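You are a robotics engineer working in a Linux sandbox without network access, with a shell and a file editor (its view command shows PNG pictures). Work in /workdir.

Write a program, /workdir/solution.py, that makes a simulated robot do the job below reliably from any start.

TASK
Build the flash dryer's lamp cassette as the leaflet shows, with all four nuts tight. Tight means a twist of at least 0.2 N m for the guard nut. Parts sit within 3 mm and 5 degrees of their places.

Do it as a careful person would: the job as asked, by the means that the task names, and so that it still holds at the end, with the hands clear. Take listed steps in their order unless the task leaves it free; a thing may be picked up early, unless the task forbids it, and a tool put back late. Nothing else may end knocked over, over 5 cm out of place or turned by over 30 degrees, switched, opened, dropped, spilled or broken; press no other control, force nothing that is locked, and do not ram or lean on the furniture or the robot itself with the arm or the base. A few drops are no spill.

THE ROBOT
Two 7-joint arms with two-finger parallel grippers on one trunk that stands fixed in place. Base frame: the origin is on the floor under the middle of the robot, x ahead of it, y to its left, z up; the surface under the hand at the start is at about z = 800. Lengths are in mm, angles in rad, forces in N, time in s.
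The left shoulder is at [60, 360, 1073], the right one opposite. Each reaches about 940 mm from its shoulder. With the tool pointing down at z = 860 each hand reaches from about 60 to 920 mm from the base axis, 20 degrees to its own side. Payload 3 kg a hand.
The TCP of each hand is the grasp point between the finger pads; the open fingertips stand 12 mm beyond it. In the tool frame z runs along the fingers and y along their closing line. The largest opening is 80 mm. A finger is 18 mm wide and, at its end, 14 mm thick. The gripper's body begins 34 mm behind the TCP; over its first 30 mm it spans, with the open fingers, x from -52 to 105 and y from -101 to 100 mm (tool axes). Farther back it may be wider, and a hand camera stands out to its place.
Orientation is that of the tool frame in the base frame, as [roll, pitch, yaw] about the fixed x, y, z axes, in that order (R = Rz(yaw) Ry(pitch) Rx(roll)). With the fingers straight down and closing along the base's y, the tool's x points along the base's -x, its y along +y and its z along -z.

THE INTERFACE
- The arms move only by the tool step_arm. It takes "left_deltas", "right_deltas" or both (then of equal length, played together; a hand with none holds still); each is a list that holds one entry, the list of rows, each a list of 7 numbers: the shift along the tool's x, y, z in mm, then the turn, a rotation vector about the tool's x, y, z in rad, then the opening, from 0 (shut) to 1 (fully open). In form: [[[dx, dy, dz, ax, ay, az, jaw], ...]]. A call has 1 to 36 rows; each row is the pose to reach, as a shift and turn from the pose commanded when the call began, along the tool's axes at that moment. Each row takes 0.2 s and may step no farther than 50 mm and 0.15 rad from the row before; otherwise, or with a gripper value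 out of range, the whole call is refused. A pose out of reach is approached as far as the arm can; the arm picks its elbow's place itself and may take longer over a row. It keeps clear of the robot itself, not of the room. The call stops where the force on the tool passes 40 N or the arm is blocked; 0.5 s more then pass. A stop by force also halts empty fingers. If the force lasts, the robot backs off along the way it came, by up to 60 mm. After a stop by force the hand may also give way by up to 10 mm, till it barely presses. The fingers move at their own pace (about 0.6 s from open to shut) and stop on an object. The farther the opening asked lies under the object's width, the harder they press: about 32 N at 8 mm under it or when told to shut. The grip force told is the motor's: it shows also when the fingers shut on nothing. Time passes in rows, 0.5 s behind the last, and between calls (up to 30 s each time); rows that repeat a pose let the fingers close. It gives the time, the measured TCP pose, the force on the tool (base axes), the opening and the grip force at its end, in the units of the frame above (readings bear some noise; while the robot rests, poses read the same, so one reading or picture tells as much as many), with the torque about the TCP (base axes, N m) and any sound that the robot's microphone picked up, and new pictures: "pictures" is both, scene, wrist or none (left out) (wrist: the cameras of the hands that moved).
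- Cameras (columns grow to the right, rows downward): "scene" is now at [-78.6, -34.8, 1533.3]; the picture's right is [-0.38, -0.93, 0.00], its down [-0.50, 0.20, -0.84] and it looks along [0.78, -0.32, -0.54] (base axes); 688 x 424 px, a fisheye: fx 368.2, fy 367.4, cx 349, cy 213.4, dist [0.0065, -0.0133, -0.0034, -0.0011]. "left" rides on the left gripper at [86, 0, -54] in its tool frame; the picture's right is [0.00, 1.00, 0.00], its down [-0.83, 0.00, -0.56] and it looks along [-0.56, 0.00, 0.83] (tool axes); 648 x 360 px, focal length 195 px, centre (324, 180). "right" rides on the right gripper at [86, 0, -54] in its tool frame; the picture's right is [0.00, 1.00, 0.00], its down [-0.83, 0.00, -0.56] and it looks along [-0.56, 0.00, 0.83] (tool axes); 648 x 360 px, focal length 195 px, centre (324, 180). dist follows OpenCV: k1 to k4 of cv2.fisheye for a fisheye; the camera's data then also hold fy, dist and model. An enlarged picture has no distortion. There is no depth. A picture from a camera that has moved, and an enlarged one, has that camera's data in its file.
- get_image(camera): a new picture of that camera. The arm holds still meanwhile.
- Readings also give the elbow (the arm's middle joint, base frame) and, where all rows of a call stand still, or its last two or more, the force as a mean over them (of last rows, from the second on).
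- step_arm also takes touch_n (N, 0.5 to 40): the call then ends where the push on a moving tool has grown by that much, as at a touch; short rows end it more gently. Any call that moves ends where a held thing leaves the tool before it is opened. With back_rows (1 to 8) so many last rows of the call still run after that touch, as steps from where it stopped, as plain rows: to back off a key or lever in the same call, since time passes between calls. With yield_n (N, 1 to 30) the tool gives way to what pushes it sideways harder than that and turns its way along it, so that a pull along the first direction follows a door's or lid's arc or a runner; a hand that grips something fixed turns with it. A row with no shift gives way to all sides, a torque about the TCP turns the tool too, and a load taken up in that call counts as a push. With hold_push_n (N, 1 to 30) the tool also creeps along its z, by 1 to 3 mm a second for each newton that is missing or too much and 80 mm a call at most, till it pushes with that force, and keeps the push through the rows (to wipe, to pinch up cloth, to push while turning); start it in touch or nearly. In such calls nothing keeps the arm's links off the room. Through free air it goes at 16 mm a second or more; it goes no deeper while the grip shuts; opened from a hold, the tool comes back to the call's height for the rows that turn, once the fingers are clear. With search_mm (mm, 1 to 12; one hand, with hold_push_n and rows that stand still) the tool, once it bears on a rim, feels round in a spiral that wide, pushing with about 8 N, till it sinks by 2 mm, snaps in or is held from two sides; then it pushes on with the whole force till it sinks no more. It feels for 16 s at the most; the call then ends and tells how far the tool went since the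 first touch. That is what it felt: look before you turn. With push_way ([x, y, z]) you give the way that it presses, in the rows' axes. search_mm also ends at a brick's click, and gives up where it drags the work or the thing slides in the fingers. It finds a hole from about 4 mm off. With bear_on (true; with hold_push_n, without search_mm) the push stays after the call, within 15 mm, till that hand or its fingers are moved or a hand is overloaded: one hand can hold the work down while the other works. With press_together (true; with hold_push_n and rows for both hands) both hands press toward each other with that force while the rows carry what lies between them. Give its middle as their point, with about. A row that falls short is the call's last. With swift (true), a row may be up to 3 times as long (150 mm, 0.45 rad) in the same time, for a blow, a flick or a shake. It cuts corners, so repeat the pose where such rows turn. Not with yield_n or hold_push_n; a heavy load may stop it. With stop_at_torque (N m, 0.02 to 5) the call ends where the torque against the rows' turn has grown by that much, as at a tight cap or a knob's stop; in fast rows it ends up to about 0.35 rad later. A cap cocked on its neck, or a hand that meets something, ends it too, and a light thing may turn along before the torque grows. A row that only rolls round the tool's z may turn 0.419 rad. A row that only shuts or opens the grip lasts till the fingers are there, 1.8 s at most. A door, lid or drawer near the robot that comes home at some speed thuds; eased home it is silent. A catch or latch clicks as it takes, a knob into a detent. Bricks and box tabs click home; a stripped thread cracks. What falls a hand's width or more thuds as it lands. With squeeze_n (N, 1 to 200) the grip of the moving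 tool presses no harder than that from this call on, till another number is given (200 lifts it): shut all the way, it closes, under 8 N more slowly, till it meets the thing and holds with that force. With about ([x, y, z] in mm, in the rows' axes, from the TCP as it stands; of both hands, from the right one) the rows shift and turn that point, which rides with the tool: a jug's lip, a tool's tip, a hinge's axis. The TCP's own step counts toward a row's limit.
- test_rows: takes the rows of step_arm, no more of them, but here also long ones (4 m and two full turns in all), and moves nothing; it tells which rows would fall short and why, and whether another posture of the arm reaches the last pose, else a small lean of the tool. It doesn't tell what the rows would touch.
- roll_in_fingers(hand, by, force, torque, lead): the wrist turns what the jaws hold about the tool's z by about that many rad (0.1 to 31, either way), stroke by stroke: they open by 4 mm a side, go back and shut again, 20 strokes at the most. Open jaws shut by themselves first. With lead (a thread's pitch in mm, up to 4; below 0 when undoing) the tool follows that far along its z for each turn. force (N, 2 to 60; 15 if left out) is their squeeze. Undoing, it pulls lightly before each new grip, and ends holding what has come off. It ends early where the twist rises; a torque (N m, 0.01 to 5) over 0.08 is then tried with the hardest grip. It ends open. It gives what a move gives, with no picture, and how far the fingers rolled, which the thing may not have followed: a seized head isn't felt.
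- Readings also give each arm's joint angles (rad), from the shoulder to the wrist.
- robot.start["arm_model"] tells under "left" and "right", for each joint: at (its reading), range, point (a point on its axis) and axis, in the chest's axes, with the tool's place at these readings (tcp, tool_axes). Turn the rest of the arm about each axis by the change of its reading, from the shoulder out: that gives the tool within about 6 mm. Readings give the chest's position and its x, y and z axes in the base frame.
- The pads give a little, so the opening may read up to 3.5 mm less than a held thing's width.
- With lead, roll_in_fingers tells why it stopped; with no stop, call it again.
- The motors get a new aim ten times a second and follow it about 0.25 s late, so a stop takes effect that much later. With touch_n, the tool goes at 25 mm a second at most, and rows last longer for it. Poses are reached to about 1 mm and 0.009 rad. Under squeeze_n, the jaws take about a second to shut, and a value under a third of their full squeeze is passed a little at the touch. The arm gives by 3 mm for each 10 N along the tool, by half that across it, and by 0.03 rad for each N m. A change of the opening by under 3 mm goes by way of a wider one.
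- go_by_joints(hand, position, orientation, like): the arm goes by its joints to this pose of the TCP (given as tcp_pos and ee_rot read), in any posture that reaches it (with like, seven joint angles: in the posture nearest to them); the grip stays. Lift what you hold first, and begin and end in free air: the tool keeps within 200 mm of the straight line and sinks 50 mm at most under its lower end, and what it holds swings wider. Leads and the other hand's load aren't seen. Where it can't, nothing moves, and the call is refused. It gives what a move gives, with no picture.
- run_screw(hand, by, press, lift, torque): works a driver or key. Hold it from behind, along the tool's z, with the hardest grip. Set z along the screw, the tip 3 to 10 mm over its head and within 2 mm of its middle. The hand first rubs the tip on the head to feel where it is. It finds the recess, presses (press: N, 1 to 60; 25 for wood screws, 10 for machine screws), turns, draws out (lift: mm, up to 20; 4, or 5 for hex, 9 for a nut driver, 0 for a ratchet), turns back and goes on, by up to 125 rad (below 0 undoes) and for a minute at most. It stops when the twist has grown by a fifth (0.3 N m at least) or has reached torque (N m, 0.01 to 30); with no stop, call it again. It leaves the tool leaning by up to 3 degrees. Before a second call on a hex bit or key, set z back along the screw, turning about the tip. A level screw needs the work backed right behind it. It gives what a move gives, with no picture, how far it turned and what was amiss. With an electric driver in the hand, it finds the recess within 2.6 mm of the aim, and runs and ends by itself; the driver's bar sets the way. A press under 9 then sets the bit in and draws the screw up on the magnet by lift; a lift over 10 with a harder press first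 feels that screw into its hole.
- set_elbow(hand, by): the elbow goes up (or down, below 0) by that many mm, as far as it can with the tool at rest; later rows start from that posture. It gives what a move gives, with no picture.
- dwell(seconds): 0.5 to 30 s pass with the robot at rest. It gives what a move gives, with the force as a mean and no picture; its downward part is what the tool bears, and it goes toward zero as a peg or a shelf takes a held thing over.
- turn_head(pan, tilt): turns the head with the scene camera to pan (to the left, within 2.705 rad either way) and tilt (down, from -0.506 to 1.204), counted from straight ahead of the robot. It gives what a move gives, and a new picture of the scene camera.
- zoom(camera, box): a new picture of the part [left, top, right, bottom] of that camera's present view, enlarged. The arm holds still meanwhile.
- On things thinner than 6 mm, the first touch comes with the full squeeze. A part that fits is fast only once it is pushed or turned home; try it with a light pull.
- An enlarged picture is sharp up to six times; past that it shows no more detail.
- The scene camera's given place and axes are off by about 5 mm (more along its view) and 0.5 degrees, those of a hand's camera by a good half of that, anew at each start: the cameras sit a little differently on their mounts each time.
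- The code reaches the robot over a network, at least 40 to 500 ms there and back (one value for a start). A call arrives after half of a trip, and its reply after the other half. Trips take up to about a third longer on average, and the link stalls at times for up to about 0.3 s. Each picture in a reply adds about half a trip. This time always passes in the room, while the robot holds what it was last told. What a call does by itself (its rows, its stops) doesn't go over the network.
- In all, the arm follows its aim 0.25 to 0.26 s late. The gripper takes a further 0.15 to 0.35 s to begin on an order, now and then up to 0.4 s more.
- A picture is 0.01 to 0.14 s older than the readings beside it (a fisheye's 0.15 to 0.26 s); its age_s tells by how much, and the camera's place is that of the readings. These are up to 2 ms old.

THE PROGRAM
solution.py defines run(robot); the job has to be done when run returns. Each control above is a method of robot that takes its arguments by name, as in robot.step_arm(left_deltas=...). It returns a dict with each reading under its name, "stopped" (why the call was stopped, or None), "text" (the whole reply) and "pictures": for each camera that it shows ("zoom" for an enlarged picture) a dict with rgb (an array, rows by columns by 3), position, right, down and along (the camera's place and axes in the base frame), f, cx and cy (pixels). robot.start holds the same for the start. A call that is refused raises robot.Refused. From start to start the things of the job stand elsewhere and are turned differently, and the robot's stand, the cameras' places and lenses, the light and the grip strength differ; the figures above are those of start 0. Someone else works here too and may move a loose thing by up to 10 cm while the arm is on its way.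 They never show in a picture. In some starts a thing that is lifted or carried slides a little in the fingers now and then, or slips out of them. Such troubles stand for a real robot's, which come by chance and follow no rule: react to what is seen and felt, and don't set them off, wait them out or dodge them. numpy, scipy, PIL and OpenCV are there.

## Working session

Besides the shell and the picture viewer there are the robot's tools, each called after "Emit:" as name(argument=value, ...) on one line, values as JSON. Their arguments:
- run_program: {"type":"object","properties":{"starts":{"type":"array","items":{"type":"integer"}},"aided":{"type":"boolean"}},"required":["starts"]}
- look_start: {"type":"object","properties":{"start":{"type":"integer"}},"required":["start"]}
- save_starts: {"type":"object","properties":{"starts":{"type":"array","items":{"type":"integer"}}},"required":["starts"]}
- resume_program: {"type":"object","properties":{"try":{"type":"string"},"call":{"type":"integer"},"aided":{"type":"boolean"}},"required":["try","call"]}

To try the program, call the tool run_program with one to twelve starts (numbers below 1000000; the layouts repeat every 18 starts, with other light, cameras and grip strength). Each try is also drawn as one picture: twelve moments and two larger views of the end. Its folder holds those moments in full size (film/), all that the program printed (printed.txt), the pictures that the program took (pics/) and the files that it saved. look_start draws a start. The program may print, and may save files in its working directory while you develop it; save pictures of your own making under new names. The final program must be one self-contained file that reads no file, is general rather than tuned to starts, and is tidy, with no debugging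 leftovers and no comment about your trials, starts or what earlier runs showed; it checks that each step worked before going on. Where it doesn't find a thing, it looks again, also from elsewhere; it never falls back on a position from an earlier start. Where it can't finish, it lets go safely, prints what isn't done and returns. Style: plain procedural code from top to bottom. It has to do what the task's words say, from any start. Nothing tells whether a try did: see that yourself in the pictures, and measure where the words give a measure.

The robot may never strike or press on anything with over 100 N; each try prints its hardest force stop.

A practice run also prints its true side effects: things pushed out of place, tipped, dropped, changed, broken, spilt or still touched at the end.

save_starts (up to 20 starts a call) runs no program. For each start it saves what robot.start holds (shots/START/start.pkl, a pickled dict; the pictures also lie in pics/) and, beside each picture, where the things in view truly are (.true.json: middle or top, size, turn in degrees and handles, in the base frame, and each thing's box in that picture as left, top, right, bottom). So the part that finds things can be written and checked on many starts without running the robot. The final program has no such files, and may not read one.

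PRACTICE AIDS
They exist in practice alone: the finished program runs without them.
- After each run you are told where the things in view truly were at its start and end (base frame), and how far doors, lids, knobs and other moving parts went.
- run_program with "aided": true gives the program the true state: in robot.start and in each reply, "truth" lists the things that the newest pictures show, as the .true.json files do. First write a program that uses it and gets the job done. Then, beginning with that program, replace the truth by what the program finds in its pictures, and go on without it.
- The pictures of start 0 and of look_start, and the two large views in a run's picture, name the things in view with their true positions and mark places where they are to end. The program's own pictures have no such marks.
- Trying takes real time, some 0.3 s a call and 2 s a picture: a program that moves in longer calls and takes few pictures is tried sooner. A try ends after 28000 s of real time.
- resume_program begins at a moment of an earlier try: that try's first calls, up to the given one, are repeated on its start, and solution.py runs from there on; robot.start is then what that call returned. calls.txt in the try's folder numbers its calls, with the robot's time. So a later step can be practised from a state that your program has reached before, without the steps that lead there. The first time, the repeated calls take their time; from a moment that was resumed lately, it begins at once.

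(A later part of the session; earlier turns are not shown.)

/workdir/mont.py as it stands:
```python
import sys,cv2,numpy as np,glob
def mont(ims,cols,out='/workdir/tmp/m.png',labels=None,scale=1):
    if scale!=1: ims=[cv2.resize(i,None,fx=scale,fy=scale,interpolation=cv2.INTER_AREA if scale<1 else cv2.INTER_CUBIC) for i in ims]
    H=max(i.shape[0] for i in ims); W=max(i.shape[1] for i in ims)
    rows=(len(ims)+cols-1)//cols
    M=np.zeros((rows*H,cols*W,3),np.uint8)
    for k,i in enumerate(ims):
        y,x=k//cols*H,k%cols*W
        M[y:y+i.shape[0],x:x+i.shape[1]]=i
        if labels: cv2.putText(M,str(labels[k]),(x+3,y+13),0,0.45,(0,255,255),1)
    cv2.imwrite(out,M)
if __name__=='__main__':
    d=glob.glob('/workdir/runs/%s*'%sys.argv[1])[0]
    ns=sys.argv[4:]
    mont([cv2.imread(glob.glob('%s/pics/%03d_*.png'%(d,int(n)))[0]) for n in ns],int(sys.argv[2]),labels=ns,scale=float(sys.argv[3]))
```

```bash
cd /workdir && ls && wc -l src/*.py && cat src/a_geom.py src/b_models.py
```

```text
dev.py
mont.py
pics
runs
shots
solution.py
src
start0
t1.py
t2.py
t3.py
t4.py
t5.py
t6.py
t7.py
t_dims.py
tmp
  163 src/a_geom.py
   95 src/b_models.py
  194 src/c_fit.py
  275 src/d_world.py
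  727 total
"""Build the lamp cassette: saddles, lamps, keeper bars, guard, nuts.

Lengths are in mm, angles in rad. A pose is a 4 x 4 matrix in the base frame.
Parts are found by fitting the edges of their models to the pictures.
"""
import itertools

import cv2
import numpy as np
from scipy.spatial.transform import Rotation

UP = np.array([0.0, 0.0, 1.0])
DEG = np.pi / 180


# ---------------------------------------------------------------- poses

def pose(place=(0, 0, 0), turn=(0, 0, 0)):
    """The pose with this place and this rotation vector."""
    T = np.eye(4)
    T[:3, :3] = cv2.Rodrigues(np.array(turn, float))[0]
    T[:3, 3] = place
    return T


def pose_of_axes(place, y, z):
    """The pose with this z axis, and its y axis as near to y as it can be."""
    z = unit(z)
    x = unit(np.cross(y, z))
    T = np.eye(4)
    T[:3] = np.column_stack([x, np.cross(z, x), z, place])
    return T


def unit(v):
    v = np.asarray(v, float)
    return v / np.maximum(np.linalg.norm(v, axis=-1, keepdims=True), 1e-9)


def inverse(T):
    return np.linalg.inv(T)


def carry(T, points):
    return np.asarray(points, float) @ T[:3, :3].T + T[:3, 3]


def shifted(T, by):
    return pose(by) @ T


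def turned(T, turn, about=None):
    """T turned by a rotation vector of the base frame, about a point or its own place."""
    about = T[:3, 3] if about is None else about
    return pose(about, turn) @ shifted(T, -about)


def turn_of(T):
    return Rotation.from_matrix(T[:3, :3]).as_rotvec()


def yaw_of(T):
    return np.arctan2(T[1, 0], T[0, 0])


def angle_between(a, b):
    return np.arccos(np.clip(unit(a) @ unit(b), -1, 1))


def distance(A, B):
    return np.linalg.norm(A[:3, 3] - B[:3, 3])


def between(A, B, share):
    """The pose at this share of the straight way from A to B."""
    T = A @ pose(turn=share * turn_of(inverse(A) @ B))
    T[:3, 3] = A[:3, 3] + share * (B[:3, 3] - A[:3, 3])
    return T


# ---------------------------------------------------------------- models

def block(x, y, z):
    """A box, given by its span along each axis."""
    return np.sort(np.array([x, y, z], float), axis=1).T


def span(middle, width):
    return middle - width / 2, middle + width / 2


def rod(start, end, radius):
    return np.array(start, float), np.array(end, float), radius


def loop(corners):
    corners = np.array(corners, float)
    return list(zip(corners, np.roll(corners, -1, axis=0)))


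def prism_lines(corners, along):
    corners = np.array(corners, float)
    return loop(corners) + loop(corners + along) + [(c, c + along) for c in corners]


def block_lines(box):
    (x0, y0, z0), (x1, y1, z1) = box
    return prism_lines([(x0, y0, z0), (x1, y0, z0), (x1, y1, z0), (x0, y1, z0)], (0, 0, z1 - z0))


def ring(middle, axis, radius, count=24):
    axes = pose_of_axes(middle, np.roll(axis, 1), axis)
    a = np.arange(count) * 2 * np.pi / count
    return carry(axes, radius * np.column_stack([np.cos(a), np.sin(a), 0 * a]))


def along_lines(lines, step):
    """Points spread along the lines, and the line's direction at each."""
    points, ways = [np.zeros((0, 3))], [np.zeros((0, 3))]
    for a, b in lines:
        count = max(1, round(np.linalg.norm(b - a) / step))
        points.append(a + np.outer((np.arange(count) + 0.5) / count, b - a))
        ways.append(np.tile(unit(b - a), (count, 1)))
    return np.vstack(points), np.vstack(ways)


def model(lines=(), blocks=(), rods=(), step=1.5):
    """Sharp edges to look for, and solids that hide edges and stand in the hand's way."""
    points, ways = along_lines(lines, step)
    outline = [line for box in blocks for line in block_lines(box)]
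    for start, end, radius in rods:
        outline += prism_lines(ring(start, unit(end - start), radius, 12), end - start)
    skin = np.vstack([along_lines(outline, 4)[0], [start for start, _ in outline]])
    return dict(points=points, ways=ways, blocks=list(blocks), rods=list(rods), step=step,
                skin=skin, radius=np.linalg.norm(skin, axis=1).max())


def first_hit(shape, points, way):
    """At which share of its way from each point a ray meets the model's solids (inf: never)."""
    hit = np.full(len(points), np.inf)
    steep = np.where(abs(way) < 1e-9, 1e-9, way).T
    spans = []
    for low, high in shape["blocks"]:
        a, b = (low + 0.1 - points).T / steep, (high - 0.1 - points).T / steep
        spans.append((np.minimum(a, b, order="C").max(0), np.maximum(a, b, order="C").min(0)))
    for start, end, radius in shape["rods"]:
        axis, length = unit(end - start), np.linalg.norm(end - start)
        at, rate = (points - start) @ axis, way @ axis + 1e-9
        off, drift = points - start - np.outer(at, axis), way - np.outer(rate, axis)
        square = (drift * drift).sum(1) + 1e-9
        nearest = -(off * drift).sum(1) / square
        half = nearest ** 2 - ((off * off).sum(1) - (0.98 * radius - 0.1) ** 2) / square
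        half = np.sqrt(np.maximum(half, 0))
        a, b = (0.1 - at) / rate, (length - 0.1 - at) / rate
        spans.append((np.maximum(nearest - half, np.minimum(a, b)), np.minimum(nearest + half, np.maximum(a, b))))
    for enter, leave in spans:
        enter = np.maximum(enter, 0)
        hit = np.where(enter < np.minimum(leave, 1), np.minimum(hit, enter), hit)
    return hit


def disc(radius):
    return cv2.getStructuringElement(cv2.MORPH_ELLIPSE, (2 * radius + 1, 2 * radius + 1))


# The bench frame lies in the middle of the cassette's plate, on its top face.
BOARD_TOP, TABLE_TOP = -8.0, -20.0
PITCH, ROW = 38.0, 88.0
TAB_TOP, POST_TOP, STUD_TOP = 8.3, 24.2, 49.4
LANES = [k * PITCH for k in (1.5, 0.5, -0.5, -1.5)]
CORNERS = [(ROW, ROW), (-ROW, -ROW), (ROW, -ROW), (-ROW, ROW)]
BOARD = block((-161.3, 178), (-388, 388), (TABLE_TOP, BOARD_TOP))
TABLE = block((-206, 600), (-494, 494), (TABLE_TOP - 20, TABLE_TOP))


def cassette_model():
    plate = block((-104, 104), (-114, 114), (BOARD_TOP, 0))
    lines = block_lines(plate)[4:8] + block_lines(block((-78, 78), (-72, 72), (0, 0)))[:4]
    blocks, rods = [], []
    for side in (-1, 1):
        blocks.append(block((96 * side, 104 * side), (-70, 70), (0, 11.2)))
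        blocks += [block(span(x, 11.8), span(ROW * side, 3.4), (0, TAB_TOP)) for x in LANES]
    lines += [line for box in blocks for line in block_lines(box)]
    for x, y in CORNERS:
        corners = [(x + 7 * np.cos(a), y + 7 * np.sin(a), 0) for a in np.arange(6) * np.pi / 3]
        lines += prism_lines(corners, (0, 0, POST_TOP)) + loop(ring((x, y, STUD_TOP), UP, 2.1, 6))
        rods.append(rod((x, y, POST_TOP), (x, y, STUD_TOP), 3))
        blocks += [block(span(x, a), span(y, b), (0, POST_TOP)) for a, b in ((7, 12.1), (12, 3.5))]
    return model(lines, blocks + [plate], rods, step=2.5)


def jig_model():
    """The table and the board with its corner stops, lamp rack and rests for the bars."""
    blocks = [BOARD]
    for a, b in itertools.product((-1, 1), repeat=2):
        blocks.append(block((79 * a, 114.5 * a), (114.5 * b, 124.5 * b), (BOARD_TOP, -1)))
        blocks.append(block((104.5 * a, 114.5 * a), (89 * b, 114.5 * b), (BOARD_TOP, -1)))
        blocks.append(block(span(-128, 26), span(260 * a + 60 * b, 8), (BOARD_TOP, 0)))
    for y in (260 - ROW, 260 + ROW):
        blocks.append(block((29, 167), span(y, 10), (BOARD_TOP, 4)))
        blocks += [block(span(98 + x + d, 6), span(y, 10), (4, 10)) for x in LANES for d in (-8.7, 8.7)]
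    return model([line for box in blocks for line in block_lines(box)[4:8]], blocks + [TABLE], step=3)


def saddle_model():
    """The groove runs along x; the slot for the tab lies across it, underneath."""
    profile = [(-12, -12), (12, -12), (12, 12), (5.4, 12), (5.4, 0.8), (-5.4, 0.8), (-5.4, 12), (-12, 12)]
    lines = prism_lines([(-10, y, z) for y, z in profile], (20, 0, 0))
    lines += block_lines(block((-2.4, 2.4), (-6.7, 6.7), (-12, 0)))[:4]
    blocks = [block((-10, 10), y, (-12, top)) for y, top in (((-12, 12), 0.8), ((5.4, 12), 12), ((-12, -5.4), 12))]
    return model(lines, blocks)


def lamp_model():
    x = np.array([1.0, 0, 0])
    lines = [line for at in (-100, -76.3, 76.3, 100) for line in loop(ring(at * x, x, 5, 16))]
    return model(lines, rods=[rod(-76 * x, 76 * x, 6.5), rod(76 * x, 100 * x, 5), rod(-100 * x, -76 * x, 5)], step=2.5)


def bar_model():
    body = block((-100, 100), (-9, 9), (-5, 5))
    holes = [line for x in (-ROW, ROW) for z in (-5, 5) for line in loop(ring((x, 0, z), UP, 3.7, 16))]
    return model(block_lines(body) + holes, [body], step=2.5)


def guard_model():
    """The rails run along x, the wires and the handle along y."""
    blocks = [block((-100, 100), span(y, 18), (-10, -2)) for y in (-ROW, ROW)]
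    blocks += [block(span(k * PITCH, 4), (-79, 79), (-6, -2)) for k in (-2, -1, 1, 2)]
    blocks.append(block((-6, 6), (-79, 79), (-10, 10)))
    holes = [line for x, y in CORNERS for line in loop(ring((x, y, -2), UP, 4, 16))]
    return model([line for box in blocks for line in block_lines(box)] + holes, blocks, step=4)


def nut_model():
    """A knurled head above a narrower collar."""
    rims = ((8, 13, 40), (-3, 13, 40), (-8, 7, 20), (8, 3.2, 12), (-8, 3.2, 12))
    lines = [line for z, radius, count in rims for line in loop(ring(z * UP, UP, radius, count))]
    return model(lines, rods=[rod(-3 * UP, 8 * UP, 13), rod(-8 * UP, -3 * UP, 7)])


def leaflet_model():
    """The frame lies in the middle of the lower edge, with z up the sheet."""
    sheet = block((0, 4), (-210, 210), (0, 300))
    return model(loop([(0, -210, 0), (0, 210, 0), (0, 210, 300), (0, -210, 300)]), [sheet], step=6)


def finger_blocks(gap):
    steps = (((-7, 12), 0, 14.5, 18), ((-14, -7), 5, 20, 19), ((-36, -14), 5, 26, 21))
    return [block(span(0, width), (side * (gap / 2 + inner), side * (gap / 2 + outer)), z)
            for side in (-1, 1) for z, inner, outer, width in steps]


HAND_BLOCKS = [block((-22, 22), (-101, 101), (-60, -34)), block((-32, 32), (-104, 104), (-125, -60)),
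               block((-53, -28), (-22, 22), (-90, -44)), block((66, 108), (-15, 15), (-85, -44)),
               block((30, 70), (-7, 7), (-100, -68))]
CASSETTE, JIG, BOARD_ALONE, LEAFLET = cassette_model(), jig_model(), model(blocks=[BOARD]), leaflet_model()
SHAPES = dict(saddle=saddle_model(), lamp=lamp_model(), bar=bar_model(), guard=guard_model(), nut=nut_model())
```

```bash
cd /workdir && cat src/c_fit.py
```

```text
# ---------------------------------------------------------------- fitting models to pictures

def project(view, points):
    """Pixel positions (array indices) of points of the base frame."""
    local = (np.asarray(points, float) - view["pose"][:3, 3]) @ view["pose"][:3, :3]
    return view["centre"] + view["f"] * local[..., :2] / np.maximum(local[..., 2:], 1.0)


def sight_line(view, pixels):
    flat = (np.asarray(pixels, float) - view["centre"]) / view["f"]
    return unit(flat @ view["pose"][:3, :2].T + view["pose"][:3, 2])


def at_height(view, pixels, z):
    eye, way = view["pose"][:3, 3], sight_line(view, pixels)
    return eye + way * (z - eye[2]) / way[..., 2:]


def pixels_per_mm(view, point):
    return view["f"] / max((point - view["pose"][:3, 3]) @ view["pose"][:3, 2], 1.0)


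def own_edges(shape, eye):
    """The edge points that a model shows to the eye, with their directions (model's frame)."""
    flanks = []
    for start, end, radius in shape["rods"]:
        axis = unit(end - start)
        off = eye - start - axis * ((eye - start) @ axis)
        lean = min(radius / max(np.linalg.norm(off), 1e-6), 1.0)
        for side in (-1, 1):
            out = radius * (lean * unit(off) + side * np.sqrt(1 - lean ** 2) * np.cross(axis, unit(off)))
            flanks.append((start + out, end + out))
    points, ways = along_lines(flanks, shape["step"])
    points, ways = np.vstack([shape["points"], points]), np.vstack([shape["ways"], ways])
    shown = np.isinf(first_hit(shape, points, eye - points))
    return points[shown], ways[shown]


def hidden(points, eye, things):
    """Which points lie behind one of the things (pairs of model and pose)."""
    behind = np.zeros(len(points), bool)
    for shape, T in things:
        local = carry(inverse(T), points)
        way = carry(inverse(T), eye) - local
        near = np.linalg.norm(np.cross(local, unit(way)), axis=1) < shape["radius"]
        if near.any():
            behind[near] |= np.isfinite(first_hit(shape, local[near], way[near]))
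    return behind


def in_picture(view, pixels):
    height, width = view["rgb"].shape[:2]
    return (pixels > 3).all(-1) & (pixels < (width - 4, height - 4)).all(-1)


def shown_edges(view, shape, T, others=()):
    """The model's edge points that lie in the picture, behind neither the hand nor other things."""
    eye = view["pose"][:3, 3]
    points, ways = own_edges(shape, carry(inverse(T), eye))
    placed = carry(T, points)
    shown = in_picture(view, project(view, placed))
    shown[shown] = ~hidden(placed[shown], eye, [*view["fingers"], *others])
    return points[shown], ways[shown]


def edge_pixels(view, T, points, ways):
    """Where edge points fall in the picture, and the direction across the edge there."""
    pixels = project(view, carry(T, points))
    along = unit(project(view, carry(T, points + 0.1 * ways)) - pixels)
    return pixels, along[:, ::-1] * (-1, 1)


def gradients(view, blur):
    """Slopes of the picture's log colours along its columns and rows."""
    if blur not in view["slopes"]:
        smooth = np.log(cv2.GaussianBlur(view["rgb"].astype(np.float32), (0, 0), blur) + 25)
        view["slopes"][blur] = [cv2.Scharr(smooth, cv2.CV_32F, *d, scale=1 / 32) for d in ((1, 0), (0, 1))]
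    return view["slopes"][blur]


def sample(image, pixels):
    pixels = pixels.astype(np.float32)
    return cv2.remap(image, pixels[..., 0], pixels[..., 1], cv2.INTER_LINEAR)


def edge_strength(view, pixels, across, blur):
    """How strong an edge of the given direction is at pixels (edge points x trials x 2)."""
    gx, gy = (sample(g, pixels) for g in gradients(view, blur))
    nx, ny = across.astype(np.float32).T[:, :, None, None]
    with_it, against = gx * nx + gy * ny, gy * nx - gx * ny
    size = np.sqrt(np.einsum("ijk,ijk->ij", with_it, with_it))
    return np.maximum(size - 1.5 * np.sqrt(np.einsum("ijk,ijk->ij", against, against)), 0)


def match_edges(view, shape, T, reach, others=()):
    """Pair the model's edge points with the picture's edges within reach (mm) of them."""
    points, ways = shown_edges(view, shape, T, others)
    if len(points) == 0:
        return dict(points=points, found=np.zeros((0, 2)), across=np.zeros((0, 2)), weight=np.zeros(0), reach=1)
    pixels, across = edge_pixels(view, T, points, ways)
    reach = max(2.0, reach * pixels_per_mm(view, carry(T, points.mean(0))))
    steps = np.arange(-int(reach) - 1, int(reach) + 2)
    strength = edge_strength(view, pixels[:, None] + steps[:, None] * across[:, None], across, 1.0)
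    left, middle, right = strength[:, :-2], strength[:, 1:-1], strength[:, 2:]
    merit = (middle >= left) * (middle > right) * middle / (middle + 0.04)
    best = (merit * np.exp(-(steps[1:-1] / reach) ** 2)).argmax(1)
    left, middle, right, merit = (a[np.arange(len(best)), best] for a in (left, middle, right, merit))
    offset = steps[best + 1] + np.clip(0.5 * (right - left) / np.maximum(2 * middle - left - right, 1e-6), -1, 1)
    return dict(points=points, found=pixels + offset[:, None] * across, across=across, weight=merit, reach=reach)


def misses(view, T, match):
    return ((project(view, carry(T, match["points"])) - match["found"]) * match["across"]).sum(1)


def adjust(scene_at, leeway, reaches, others=()):
    """Find the numbers x for which the (view, model, pose) triples of scene_at(x) fit best.

    leeway tells how far each number is expected to lie from zero.
    """
    leeway = np.array(leeway, float)
    x = np.zeros(len(leeway))
    for reach in reaches:
        matches = [match_edges(view, shape, T, reach, others) for view, shape, T in scene_at(x)]
        weight = np.concatenate([m["weight"] for m in matches])
        scale = np.concatenate([np.full(len(m["weight"]), 0.3 * m["reach"]) for m in matches])

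        def all_misses(x):
            return np.concatenate([misses(view, T, m) for (view, _, T), m in zip(scene_at(x), matches)])

        start = all_misses(x)
        slope = np.column_stack([(all_misses(x + 0.01 * d) - start) / 0.01 for d in np.diag(leeway)])
        step = np.zeros(len(x))
        for _ in range(6):
            trust = weight / (scale ** 2 + (start + slope @ step) ** 2) / 4
            step = -np.linalg.solve(slope.T * trust @ slope + np.eye(len(x)), slope.T * trust @ start + x / leeway)
        x = x + step * leeway
    return x


def agreement(views, shape, T, others=(), within=0.5):
    """The share of the model's visible edges that the pictures show, and their number."""
    hits = []
    for view in views:
        match = match_edges(view, shape, T, 2 * within, others)
        hits.append((abs(misses(view, T, match)) < match["reach"] / 2) * np.minimum(match["weight"] / 0.3, 1))
    hits = np.concatenate(hits)
    return hits.sum() / max(len(hits), 1), len(hits)


def refine(views, shape, T, leeway, reaches, others=()):
    """The pose near T that fits the pictures; leeway is for shifts and turns along the base axes."""
    def moved(x):
        return shifted(turned(T, x[3:]), x[:3])

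    return moved(adjust(lambda x: [(view, shape, moved(x)) for view in views], leeway, reaches, others))


def edge_maps(view, spread):
    """For each of 12 directions, how clear an edge lies within spread pixels."""
    if ("maps", spread) not in view["slopes"]:
        gx, gy = gradients(view, 1.0 if spread < 4 else 2.0)
        xx, xy, yy = (gx * gx).sum(2), (gx * gy).sum(2), (gy * gy).sum(2)
        turns = [(float(np.cos(a)), float(np.sin(a))) for a in np.arange(12) * np.pi / 12]
        sizes = [np.sqrt(abs(c * c * xx + 2 * c * s * xy + s * s * yy)) for c, s in turns]
        maps = [np.maximum(sizes[k] - 1.5 * sizes[k - 6], 0) for k in range(12)]
        maps = [cv2.dilate(m / (m + 0.02), disc(spread // 2)) for m in maps]
        view["slopes"]["maps", spread] = np.array([cv2.GaussianBlur(m, (0, 0), 0.3 + spread / 4) for m in maps])
    return view["slopes"]["maps", spread]


def search(views, shape, poses, shifts, slack, others=()):
    """Each pose at its best shift, the best fit first. Edges may lie about slack mm off."""
    results = []
    maps = [edge_maps(view, int(slack * pixels_per_mm(view, poses[0][:3, 3]))) for view in views]
    for T in poses:
        score = np.zeros(len(shifts))
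        for view, clear in zip(views, maps):
            points, ways = shown_edges(view, shape, T, others)
            across = edge_pixels(view, T, points[::2], ways[::2])[1]
            direction = np.round(np.arctan2(across[:, 1], across[:, 0]) * 12 / np.pi).astype(int) % 12
            pixels = project(view, carry(T, points[::2]) + shifts[:, None]) + 0.5
            pixels = np.clip(pixels, 0, (clear.shape[2] - 1, clear.shape[1] - 1)).astype(int)
            score += (clear[direction, pixels[..., 1], pixels[..., 0]] - 0.3).sum(1)
        results.append((score.max(), shifted(T, shifts[score.argmax()])))
    return [T for _, T in sorted(results, key=lambda result: -result[0])]


def lattice(*axes):
    """All sums of whole multiples of steps; each axis is a step and the largest multiple."""
    counts = itertools.product(*[range(-count, count + 1) for _, count in axes])
    return np.array(list(counts)) @ np.array([step for step, _ in axes], float)
```

```bash
cd /workdir && cat src/d_world.py && cat dev.py t7.py
```

```text
# ---------------------------------------------------------------- the height map

MAP_CORNER, MAP_SIZE = np.array([-330.0, -620.0]), (850, 1240)


def cells_of(job, points):
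    """The cells of the height map (1 mm each) under the points."""
    cells = np.round(points[..., :2] - job["bench"][:2, 3] - MAP_CORNER).astype(int)
    return np.clip(cells[..., 0], 0, MAP_SIZE[0] - 1), np.clip(cells[..., 1], 0, MAP_SIZE[1] - 1)


def level(job, above_plate):
    return job["bench"][2, 3] + above_plate


def stamp(job, heights, shape, T):
    """Raise the height map to the top of a thing."""
    rows, columns = cells_of(job, carry(T, shape["skin"]))
    window = np.s_[rows.min():rows.max() + 1, columns.min():columns.max() + 1]
    flat = np.mgrid[window].reshape(2, -1).T + job["bench"][:2, 3] + MAP_CORNER
    sky = carry(inverse(T), np.column_stack([flat, np.full(len(flat), level(job, 400))]))
    top = level(job, 400) - 500 * first_hit(shape, sky, np.tile(-500 * T[2, :3], (len(sky), 1)))
    heights[window] = np.maximum(heights[window], top.reshape(heights[window].shape))


def fixed_heights(job):
    """The height map of the bench without any parts."""
    heights = np.full(MAP_SIZE, level(job, -100), np.float32)
    for box in JIG["blocks"]:
        stamp(job, heights, model(blocks=[box]), job["bench"])
    stamp(job, heights, CASSETTE, job["bench"])
    stamp(job, heights, LEAFLET, job["leaflet"])
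    return heights


def terrain(job, without=None):
    """The height map with all known parts but one. Its widened copies are kept with it."""
    heights = job["fixed"].copy()
    for part in job["parts"]:
        if part is not without:
            stamp(job, heights, SHAPES[part["kind"]], part["pose"])
    return {0: heights}


def headroom(job, ground, points, margin):
    """How far each point lies over the ground, once that is widened (or narrowed) by margin."""
    if margin not in ground:
        ground[margin] = (cv2.dilate if margin > 0 else cv2.erode)(ground[0], disc(abs(margin)))
    return points[..., 2] - ground[margin][cells_of(job, points)]


def obstacles(job, near, without=None):
    """The known things that could hide something at this pose."""
    things = [(SHAPES[part["kind"]], part["pose"]) for part in job["parts"] if part is not without]
    things += [(CASSETTE, job["bench"]), (BOARD_ALONE, job["bench"])]
    return [(shape, T) for shape, T in things if distance(T, near) < shape["radius"] + 130]


def lower_along(job, ground, shape, T, eye):
    """Slide a model along the line of sight until it rests on the ground."""
    way = (T[:3, 3] - eye) / (T[2, 3] - eye[2])
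    skin = carry(T, shape["skin"])
    rises = np.arange(level(job, 60), level(job, TABLE_TOP - 0.1), -0.5) - skin[:, 2].min()
    sunk = (headroom(job, ground, skin + rises[:, None, None] * way, -4) < -0.1).sum(1) > 1
    return shifted(T, rises[max(sunk.argmax() - 1, 0) if sunk.any() else -1] * way)


# ---------------------------------------------------------------- finding the parts

COUNTS = dict(guard=1, bar=2, lamp=4, nut=4, saddle=8)
SMALL = ("saddle", "nut")
GRID = 2.0
FLAT, FREE = (3, 3, 0.3, 0.003, 0.003, 0.15), (3, 3, 3, 0.2, 0.2, 0.2)


def tints(rgb):
    """Log brightness, redness and blueness."""
    red, green, blue = np.moveaxis(np.log(rgb.astype(np.float32) + 6), -1, 0)
    return np.stack([green, red - green, blue - green], -1)


def likeness(kind, tint):
    """From 0 to 1, how much a tint, taken against the board's, is that of a kind of thing."""
    light, red, blue = np.moveaxis(tint, -1, 0)
    if kind == "plate":
        tests = [(-0.17 - red) / 0.05, (blue - 0.24) / 0.05, (light + 0.5) / 0.15]
    elif kind == "guard":
        tests = [(blue - 0.13) / 0.07, (0.1 - abs(red + 0.14)) / 0.04, (light + 0.8) / 0.2]
    elif kind == "bar":
        tests = [(-0.7 - light) / 0.3, blue / 0.15]
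    elif kind == "lamp":
        tests = [(red - 0.25) / 0.15, (blue + 2.2 * red) / 0.2]
    elif kind == "nut":
        tests = [(-blue - 1.6 * red - 0.12) / 0.15, (red + 0.15) / 0.05]
    else:
        tests = [(light - 0.18) / 0.25, (blue - 0.1) / 0.07]
    return np.clip(np.min(tests, axis=0), 0, 1)


def top_view(views, corner, size, z):
    """The level plane at z as the views show it: its points, their tints, and which are seen."""
    flat = np.moveaxis(np.mgrid[0:size[0]:GRID, 0:size[1]:GRID], 0, -1) + corner
    points = np.dstack([flat, np.full(flat.shape[:2], z)])
    rgb, seen = np.zeros(points.shape, np.uint8), np.zeros(flat.shape[:2], bool)
    for view in views:
        pixels = project(view, points)
        inside = in_picture(view, pixels)
        rgb[inside] = sample(cv2.GaussianBlur(view["rgb"], (0, 0), 1), pixels)[inside]
        seen |= inside
    return points, tints(rgb), seen


def stencil(boxes, yaw, rim):
    """A filter that answers 1 to filled rectangles (x and y spans) with an empty rim around them."""
    half = int((max(np.linalg.norm(np.abs(box).max(1)) for box in boxes) + rim) / GRID) + 1
    cells = np.moveaxis(np.mgrid[-half:half + 1, -half:half + 1], 0, -1) * GRID @ pose(turn=yaw * UP)[:2, :2]
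    inside = np.zeros(cells.shape[:2], np.float32)
    for box in boxes:
        low, high = np.transpose(box)
        inside[((cells >= low) & (cells <= high)).all(-1)] = 1
    around = cv2.dilate(inside, disc(int(rim / GRID))) - cv2.dilate(inside, disc(int(rim / GRID / 2)))
    return inside / inside.sum() - 0.7 * around / around.sum()


def best_fits(like, boxes, yaws, rim):
    """For each cell, the best answer of the stencil and the yaw that gives it."""
    answers = np.array([cv2.filter2D(like, -1, stencil(boxes, yaw, rim), borderType=cv2.BORDER_CONSTANT)
                        for yaw in yaws])
    return answers.max(0), np.asarray(yaws)[answers.argmax(0)]


def peak(values):
    return np.unravel_index(values.argmax(), values.shape)


def footprint(kind):
    """The rectangles that a part fills from above, the yaws to try, and the least answer worth a look."""
    if kind in SMALL:
        return [((-10, 10), (-10, 10))], [0.0], 0.1
    if kind == "lamp":
        return [((-76, 76), (-6, 6))], np.arange(0, 180, 3) * DEG, 0.3
    return [box.T[:2] for box in SHAPES[kind]["blocks"]], np.arange(0, 180, 3) * DEG, 0.3


def resting_turns(kind):
    """The ways in which a small part can lie on a flat surface, at all yaws."""
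    if kind == "nut":
        lies = [((0, 0, 0), 15), ((180, 0, 0), 15)] + [((tilt, 0, 0), 360) for tilt in (20, 40, 65, 90, 120, 150)]
    else:
        lies = [((0, 0, 0), 180), ((180, 0, 0), 180), ((90, 0, 0), 360), ((0, 90, 0), 360)]
    return [pose(turn=yaw * DEG * UP) @ pose(turn=np.array(tip) * DEG)
            for tip, whole in lies for yaw in range(0, whole, 15 if kind == "nut" else 10)]


def leaning_turns():
    """The ways in which a saddle can lean on an edge."""
    leans = [pose(turn=28 * DEG * axis) for axis in ring((0, 0, 0), UP, 1, 8)]
    return [lean @ T for lean in leans for T in resting_turns("saddle")[::2]]


def merit(views, shape, T, others):
    share, count = agreement(views, shape, T, others, 0.6)
    return (share - 0.5) * count


def best_refined(views, shape, poses, leeway, others):
    fits = [refine(views, shape, T, leeway, (2.5, 1.8, 1.2, 0.8), others) for T in poses]
    return max(fits, key=lambda T: merit(views, shape, T, others))


def showing(views, shape, T):
    return [view for view in views if in_picture(view, project(view, carry(T, shape["skin"]))).mean() > 0.15]


def fit_small(job, ground, views, kind, place):
    """The pose of a saddle or nut that is seen from one side near this place."""
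    shape, eye = SHAPES[kind], views[0]["pose"][:3, 3]
    T = lower_along(job, ground, shape, pose(place), eye)
    views = [min(views, key=lambda view: abs(project(view, place) - np.divide(view["rgb"].shape[1::-1], 2)).max())]
    others = obstacles(job, T)
    sight = pose_of_axes(place, (0, 1, 0), place - eye)
    shifts = lattice((1.5 * sight[:3, 0], 9), (1.5 * sight[:3, 1], 7))
    found = search(views, shape, [T @ turn for turn in resting_turns(kind)], shifts, 1.2, others)
    T = best_refined(views, shape, found[:5], (3, 3, 1, 0.1, 0.1, 0.15), others)
    if kind == "saddle" and agreement(views, shape, T, others, 0.6)[0] < 0.88:
        shifts = lattice((1.5 * sight[:3, 0], 4), (1.5 * sight[:3, 1], 4))
        found = search(views, shape, [pose(T[:3, 3]) @ turn for turn in leaning_turns()], shifts, 1.6, others)
        T = best_refined(views, shape, found[:6] + [T], (3, 3, 1, 0.2, 0.2, 0.2), others)
    return lower_along(job, ground, shape, T, eye)


def fit_long(job, ground, views, kind, place, yaw):
    """The pose of a lamp, a bar or the guard that is seen from one side near this place and yaw."""
    shape, eye = SHAPES[kind], views[0]["pose"][:3, 3]
    T = lower_along(job, ground, shape, pose(place, yaw * UP), eye)
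    views, others = showing(views, shape, T), obstacles(job, T)
    if not views:
        return T
    poses = [T @ pose(turn=(roll * DEG, 0, 0)) for roll in ((0, 90) if kind == "bar" else (0,))]
    poses = [turned(P, k * DEG * UP) for P in poses for k in range(-3, 4)]
    found = search(views, shape, poses, lattice((1.5 * T[:3, 0], 9), (1.5 * T[:3, 1], 7)), 1.2, others)
    T = best_refined(views, shape, found[:3], FLAT, others)
    return refine(views, shape, lower_along(job, ground, shape, T, eye), FLAT, (2, 1), others)


def find_parts(job, views):
    """Add the parts that these views, all from one place, show and that are not known yet."""
    points, tint, seen = top_view(views, job["bench"][:2, 3] + (-230, -520), (620, 1040), level(job, 4))
    eye, local = views[0]["pose"][:3, 3], carry(inverse(job["bench"]), points)
    on_board = seen & (abs(local[..., 0]) < 160) & (abs(abs(local[..., 1]) - 255) < 130)
    tint = tint - np.median(tint[on_board if on_board.any() else seen], axis=0)
    on_table = eye + (points - eye) * (level(job, TABLE_TOP) - eye[2]) / (level(job, 4) - eye[2])
    seen &= (abs(local[..., 1]) < TABLE[1, 1] + 5) & (local[..., 0] > TABLE[0, 0] - 20)

    def covered(shape, T):
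        mask = hidden(on_table.reshape(-1, 3), eye, [(shape, T)]).reshape(seen.shape)
        return cv2.dilate(mask.astype(np.uint8), disc(1)) > 0

    for shape, T in [(LEAFLET, job["leaflet"])] + [(SHAPES[part["kind"]], part["pose"]) for part in job["parts"]]:
        seen &= ~covered(shape, T)
    for kind, count in COUNTS.items():
        boxes, yaws, least = footprint(kind)
        untried, answer = np.ones(seen.shape, bool), None
        for _ in range(count + 6):
            if len(parts_of(job, kind)) >= count:
                break
            if answer is None:
                answer, yaw = best_fits(likeness(kind, tint) * seen, boxes, yaws, 30 if kind in SMALL else 12)
            cell = peak(answer * untried)
            if answer[cell] < least:
                break
            untried &= np.linalg.norm(points - points[cell], axis=2) > 12
            if kind in SMALL:
                T = fit_small(job, terrain(job), views, kind, points[cell])
            else:
                T = fit_long(job, terrain(job), views, kind, points[cell], yaw[cell])
            share, edges = agreement(views, SHAPES[kind], T, obstacles(job, T), 0.8)
            mask = covered(SHAPES[kind], T)
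            coloured = (likeness(kind, tint) * seen)[mask].sum() / max(mask.sum(), 1)
            trace('seed', kind, answer[cell], share, edges, coloured, T)
            if edges > 25 and coloured > 0.08 and share > (0.65 if kind == "saddle" else 0.35):
                job["parts"].append(dict(kind=kind, pose=T, seat=None, views=showing(views, SHAPES[kind], T)))
                seen, answer = seen & ~mask, None


def parts_of(job, kind):
    return [part for part in job["parts"] if part["kind"] == kind]


def find_bench(view, table_z):
    """The rough pose of the cassette in a wide view, or None."""
    points, tint, seen = top_view([view], (350, -700), (750, 1400), table_z - TABLE_TOP)
    middle = seen & (abs(points[..., 0] - 700) < 180) & (abs(points[..., 1]) < 420)
    warm = middle & (tint[..., 2] < np.median(tint[middle][:, 2]))
    frame = [((-104, 104), (74, 114)), ((-104, 104), (-114, -74)), ((80, 104), (-74, 74)), ((-104, -80), (-74, 74))]
    like = likeness("plate", tint - np.median(tint[warm], axis=0)) * seen
    answer, yaw = best_fits(like, frame, np.arange(-40, 41, 4) * DEG, 24)
    cell = peak(answer)
    trace('bench', answer[cell])
    if answer[cell] < 0.25:
        return None
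    return refine([view], CASSETTE, pose(points[cell], yaw[cell] * UP), FLAT, (8, 6, 4, 3))


def find_leaflet(job, view):
    """The pose of the leaflet, which leans back behind the board, or None."""
    behind = [job["bench"] @ pose((270, 0, TABLE_TOP + 3), yaw * DEG * UP) @ pose(turn=(0, 29.4 * DEG, 0))
              for yaw in range(-30, 31, 2)]
    found = search([view], LEAFLET, behind, lattice(((6, 0, 0), 16), ((0, 6, 0), 30)), 7)
    fits = [refine([view], LEAFLET, T, (9, 9, 0.3, 0.003, 0.02, 0.05), (10, 6, 4, 2)) for T in found[:3]]
    T = max(fits, key=lambda T: agreement([view], LEAFLET, T, within=1.5)[0])
    trace('leaflet', agreement([view], LEAFLET, T, within=1.5), inverse(job['bench']) @ T)
    return T if agreement([view], LEAFLET, T, within=1.5)[0] > 0.5 else None
import json,glob,cv2,numpy as np,pickle
from mont import mont
np.set_printoptions(precision=2,suppress=True,linewidth=170)
def load(run,n):
    d=glob.glob('/workdir/runs/%s*'%run)[0]
    p=glob.glob('%s/pics/%03d_*.png'%(d,n))[0]
    c=json.load(open(p[:-4]+'.json')); c={k:(np.array(v) if isinstance(v,list) else v) for k,v in c.items()}
    c['rgb']=cv2.imread(p)[...,::-1].copy(); return c
def ray(c,u,v):
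    d=c['along']+c['right']*(u-c['cx'])/c['f']+c['down']*(v-c['cy'])/c['f']; return d/np.linalg.norm(d)
def onz(c,u,v,z,ax=2):
    d=ray(c,u,v); return c['position']+d*(z-c['position'][ax])/d[ax]
def tri(*obs):
    A=np.zeros((3,3));b=np.zeros(3)
    for c,u,v in obs:
        d=ray(c,u,v);M=np.eye(3)-np.outer(d,d);A+=M;b+=M@c['position']
    return np.linalg.solve(A,b)
def mkview(c):
    T=np.eye(4); R=np.column_stack([c['right'],c['down'],c['along']]); u,s,vt=np.linalg.svd(R); T[:3,:3]=u@vt; T[:3,3]=c['position']
    return dict(rgb=c['rgb'],pose=T,f=c['f'],centre=np.array([c['cx']-.5,c['cy']-.5]),fingers=[],slopes={})
def draw(G,view,things,others=(),scale=1,gain=1):
    im=cv2.resize(view['rgb'][...,::-1],None,fx=scale,fy=scale,interpolation=cv2.INTER_CUBIC); im=np.clip(im*float(gain),0,255).astype(np.uint8)
    cols=[(0,0,255),(0,255,0),(255,0,255),(255,255,0)]
    for k,(shape,T) in enumerate(things):
        p,w=G['shown_edges'](view,shape,T,others)
        for u,v in (G['project'](view,G['carry'](T,p))+.5)*scale-.5:
            cv2.circle(im,(int(u*16),int(v*16)),8,cols[k%4],-1,cv2.LINE_AA,4)
    return im
def fmt(a):
    if isinstance(a,np.ndarray) and a.shape==(4,4):
        return '<%.1f %.1f %.1f y%.1f t%.1f>'%(*a[:3,3],np.degrees(np.arctan2(a[1,0],a[0,0])),np.degrees(np.arccos(np.clip(a[2,2],-1,1))))
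    if isinstance(a,(float,np.floating)): return '%.2f'%a
    if isinstance(a,(tuple,list,np.ndarray)): return '('+' '.join(fmt(x) for x in a)+')'
    return str(a)
def trace(*a): print(*[fmt(x) for x in a])
from dev import *
import time,sys
for f in 'a_geom b_models c_fit d_world'.split(): exec(open(f'src/{f}.py').read())
O=pickle.load(open('tmp/sc.pkl','rb'))
for s in map(int,sys.argv[1:]):
    V,C=O[s];t=time.time()
    job=dict(bench=pose(C),parts=[]);job['leaflet']=find_leaflet(job,V[5]);print(time.time()-t);job['fixed']=fixed_heights(job);print(time.time()-t)
    find_parts(job,V[:5]);print(time.time()-t)
    L=pickle.load(open(f'runs/006_start{s}/log.pkl','rb'))
    for t in L['truth']:
        k=t['name'].split()[-1];p=min(parts_of(job,k),key=lambda p:np.linalg.norm(p['pose'][:3,3]-t['centre']))
        e=p['pose'][:3,3]-t['centre']
        if abs(e).max()>2 or (k!='lamp' and abs(np.degrees(np.arccos(p['pose'][2,2]))-t['tilt'])>6): trace('ERR',k,e,t['centre'],t['yaw'],t['tilt'],p['pose'])
```

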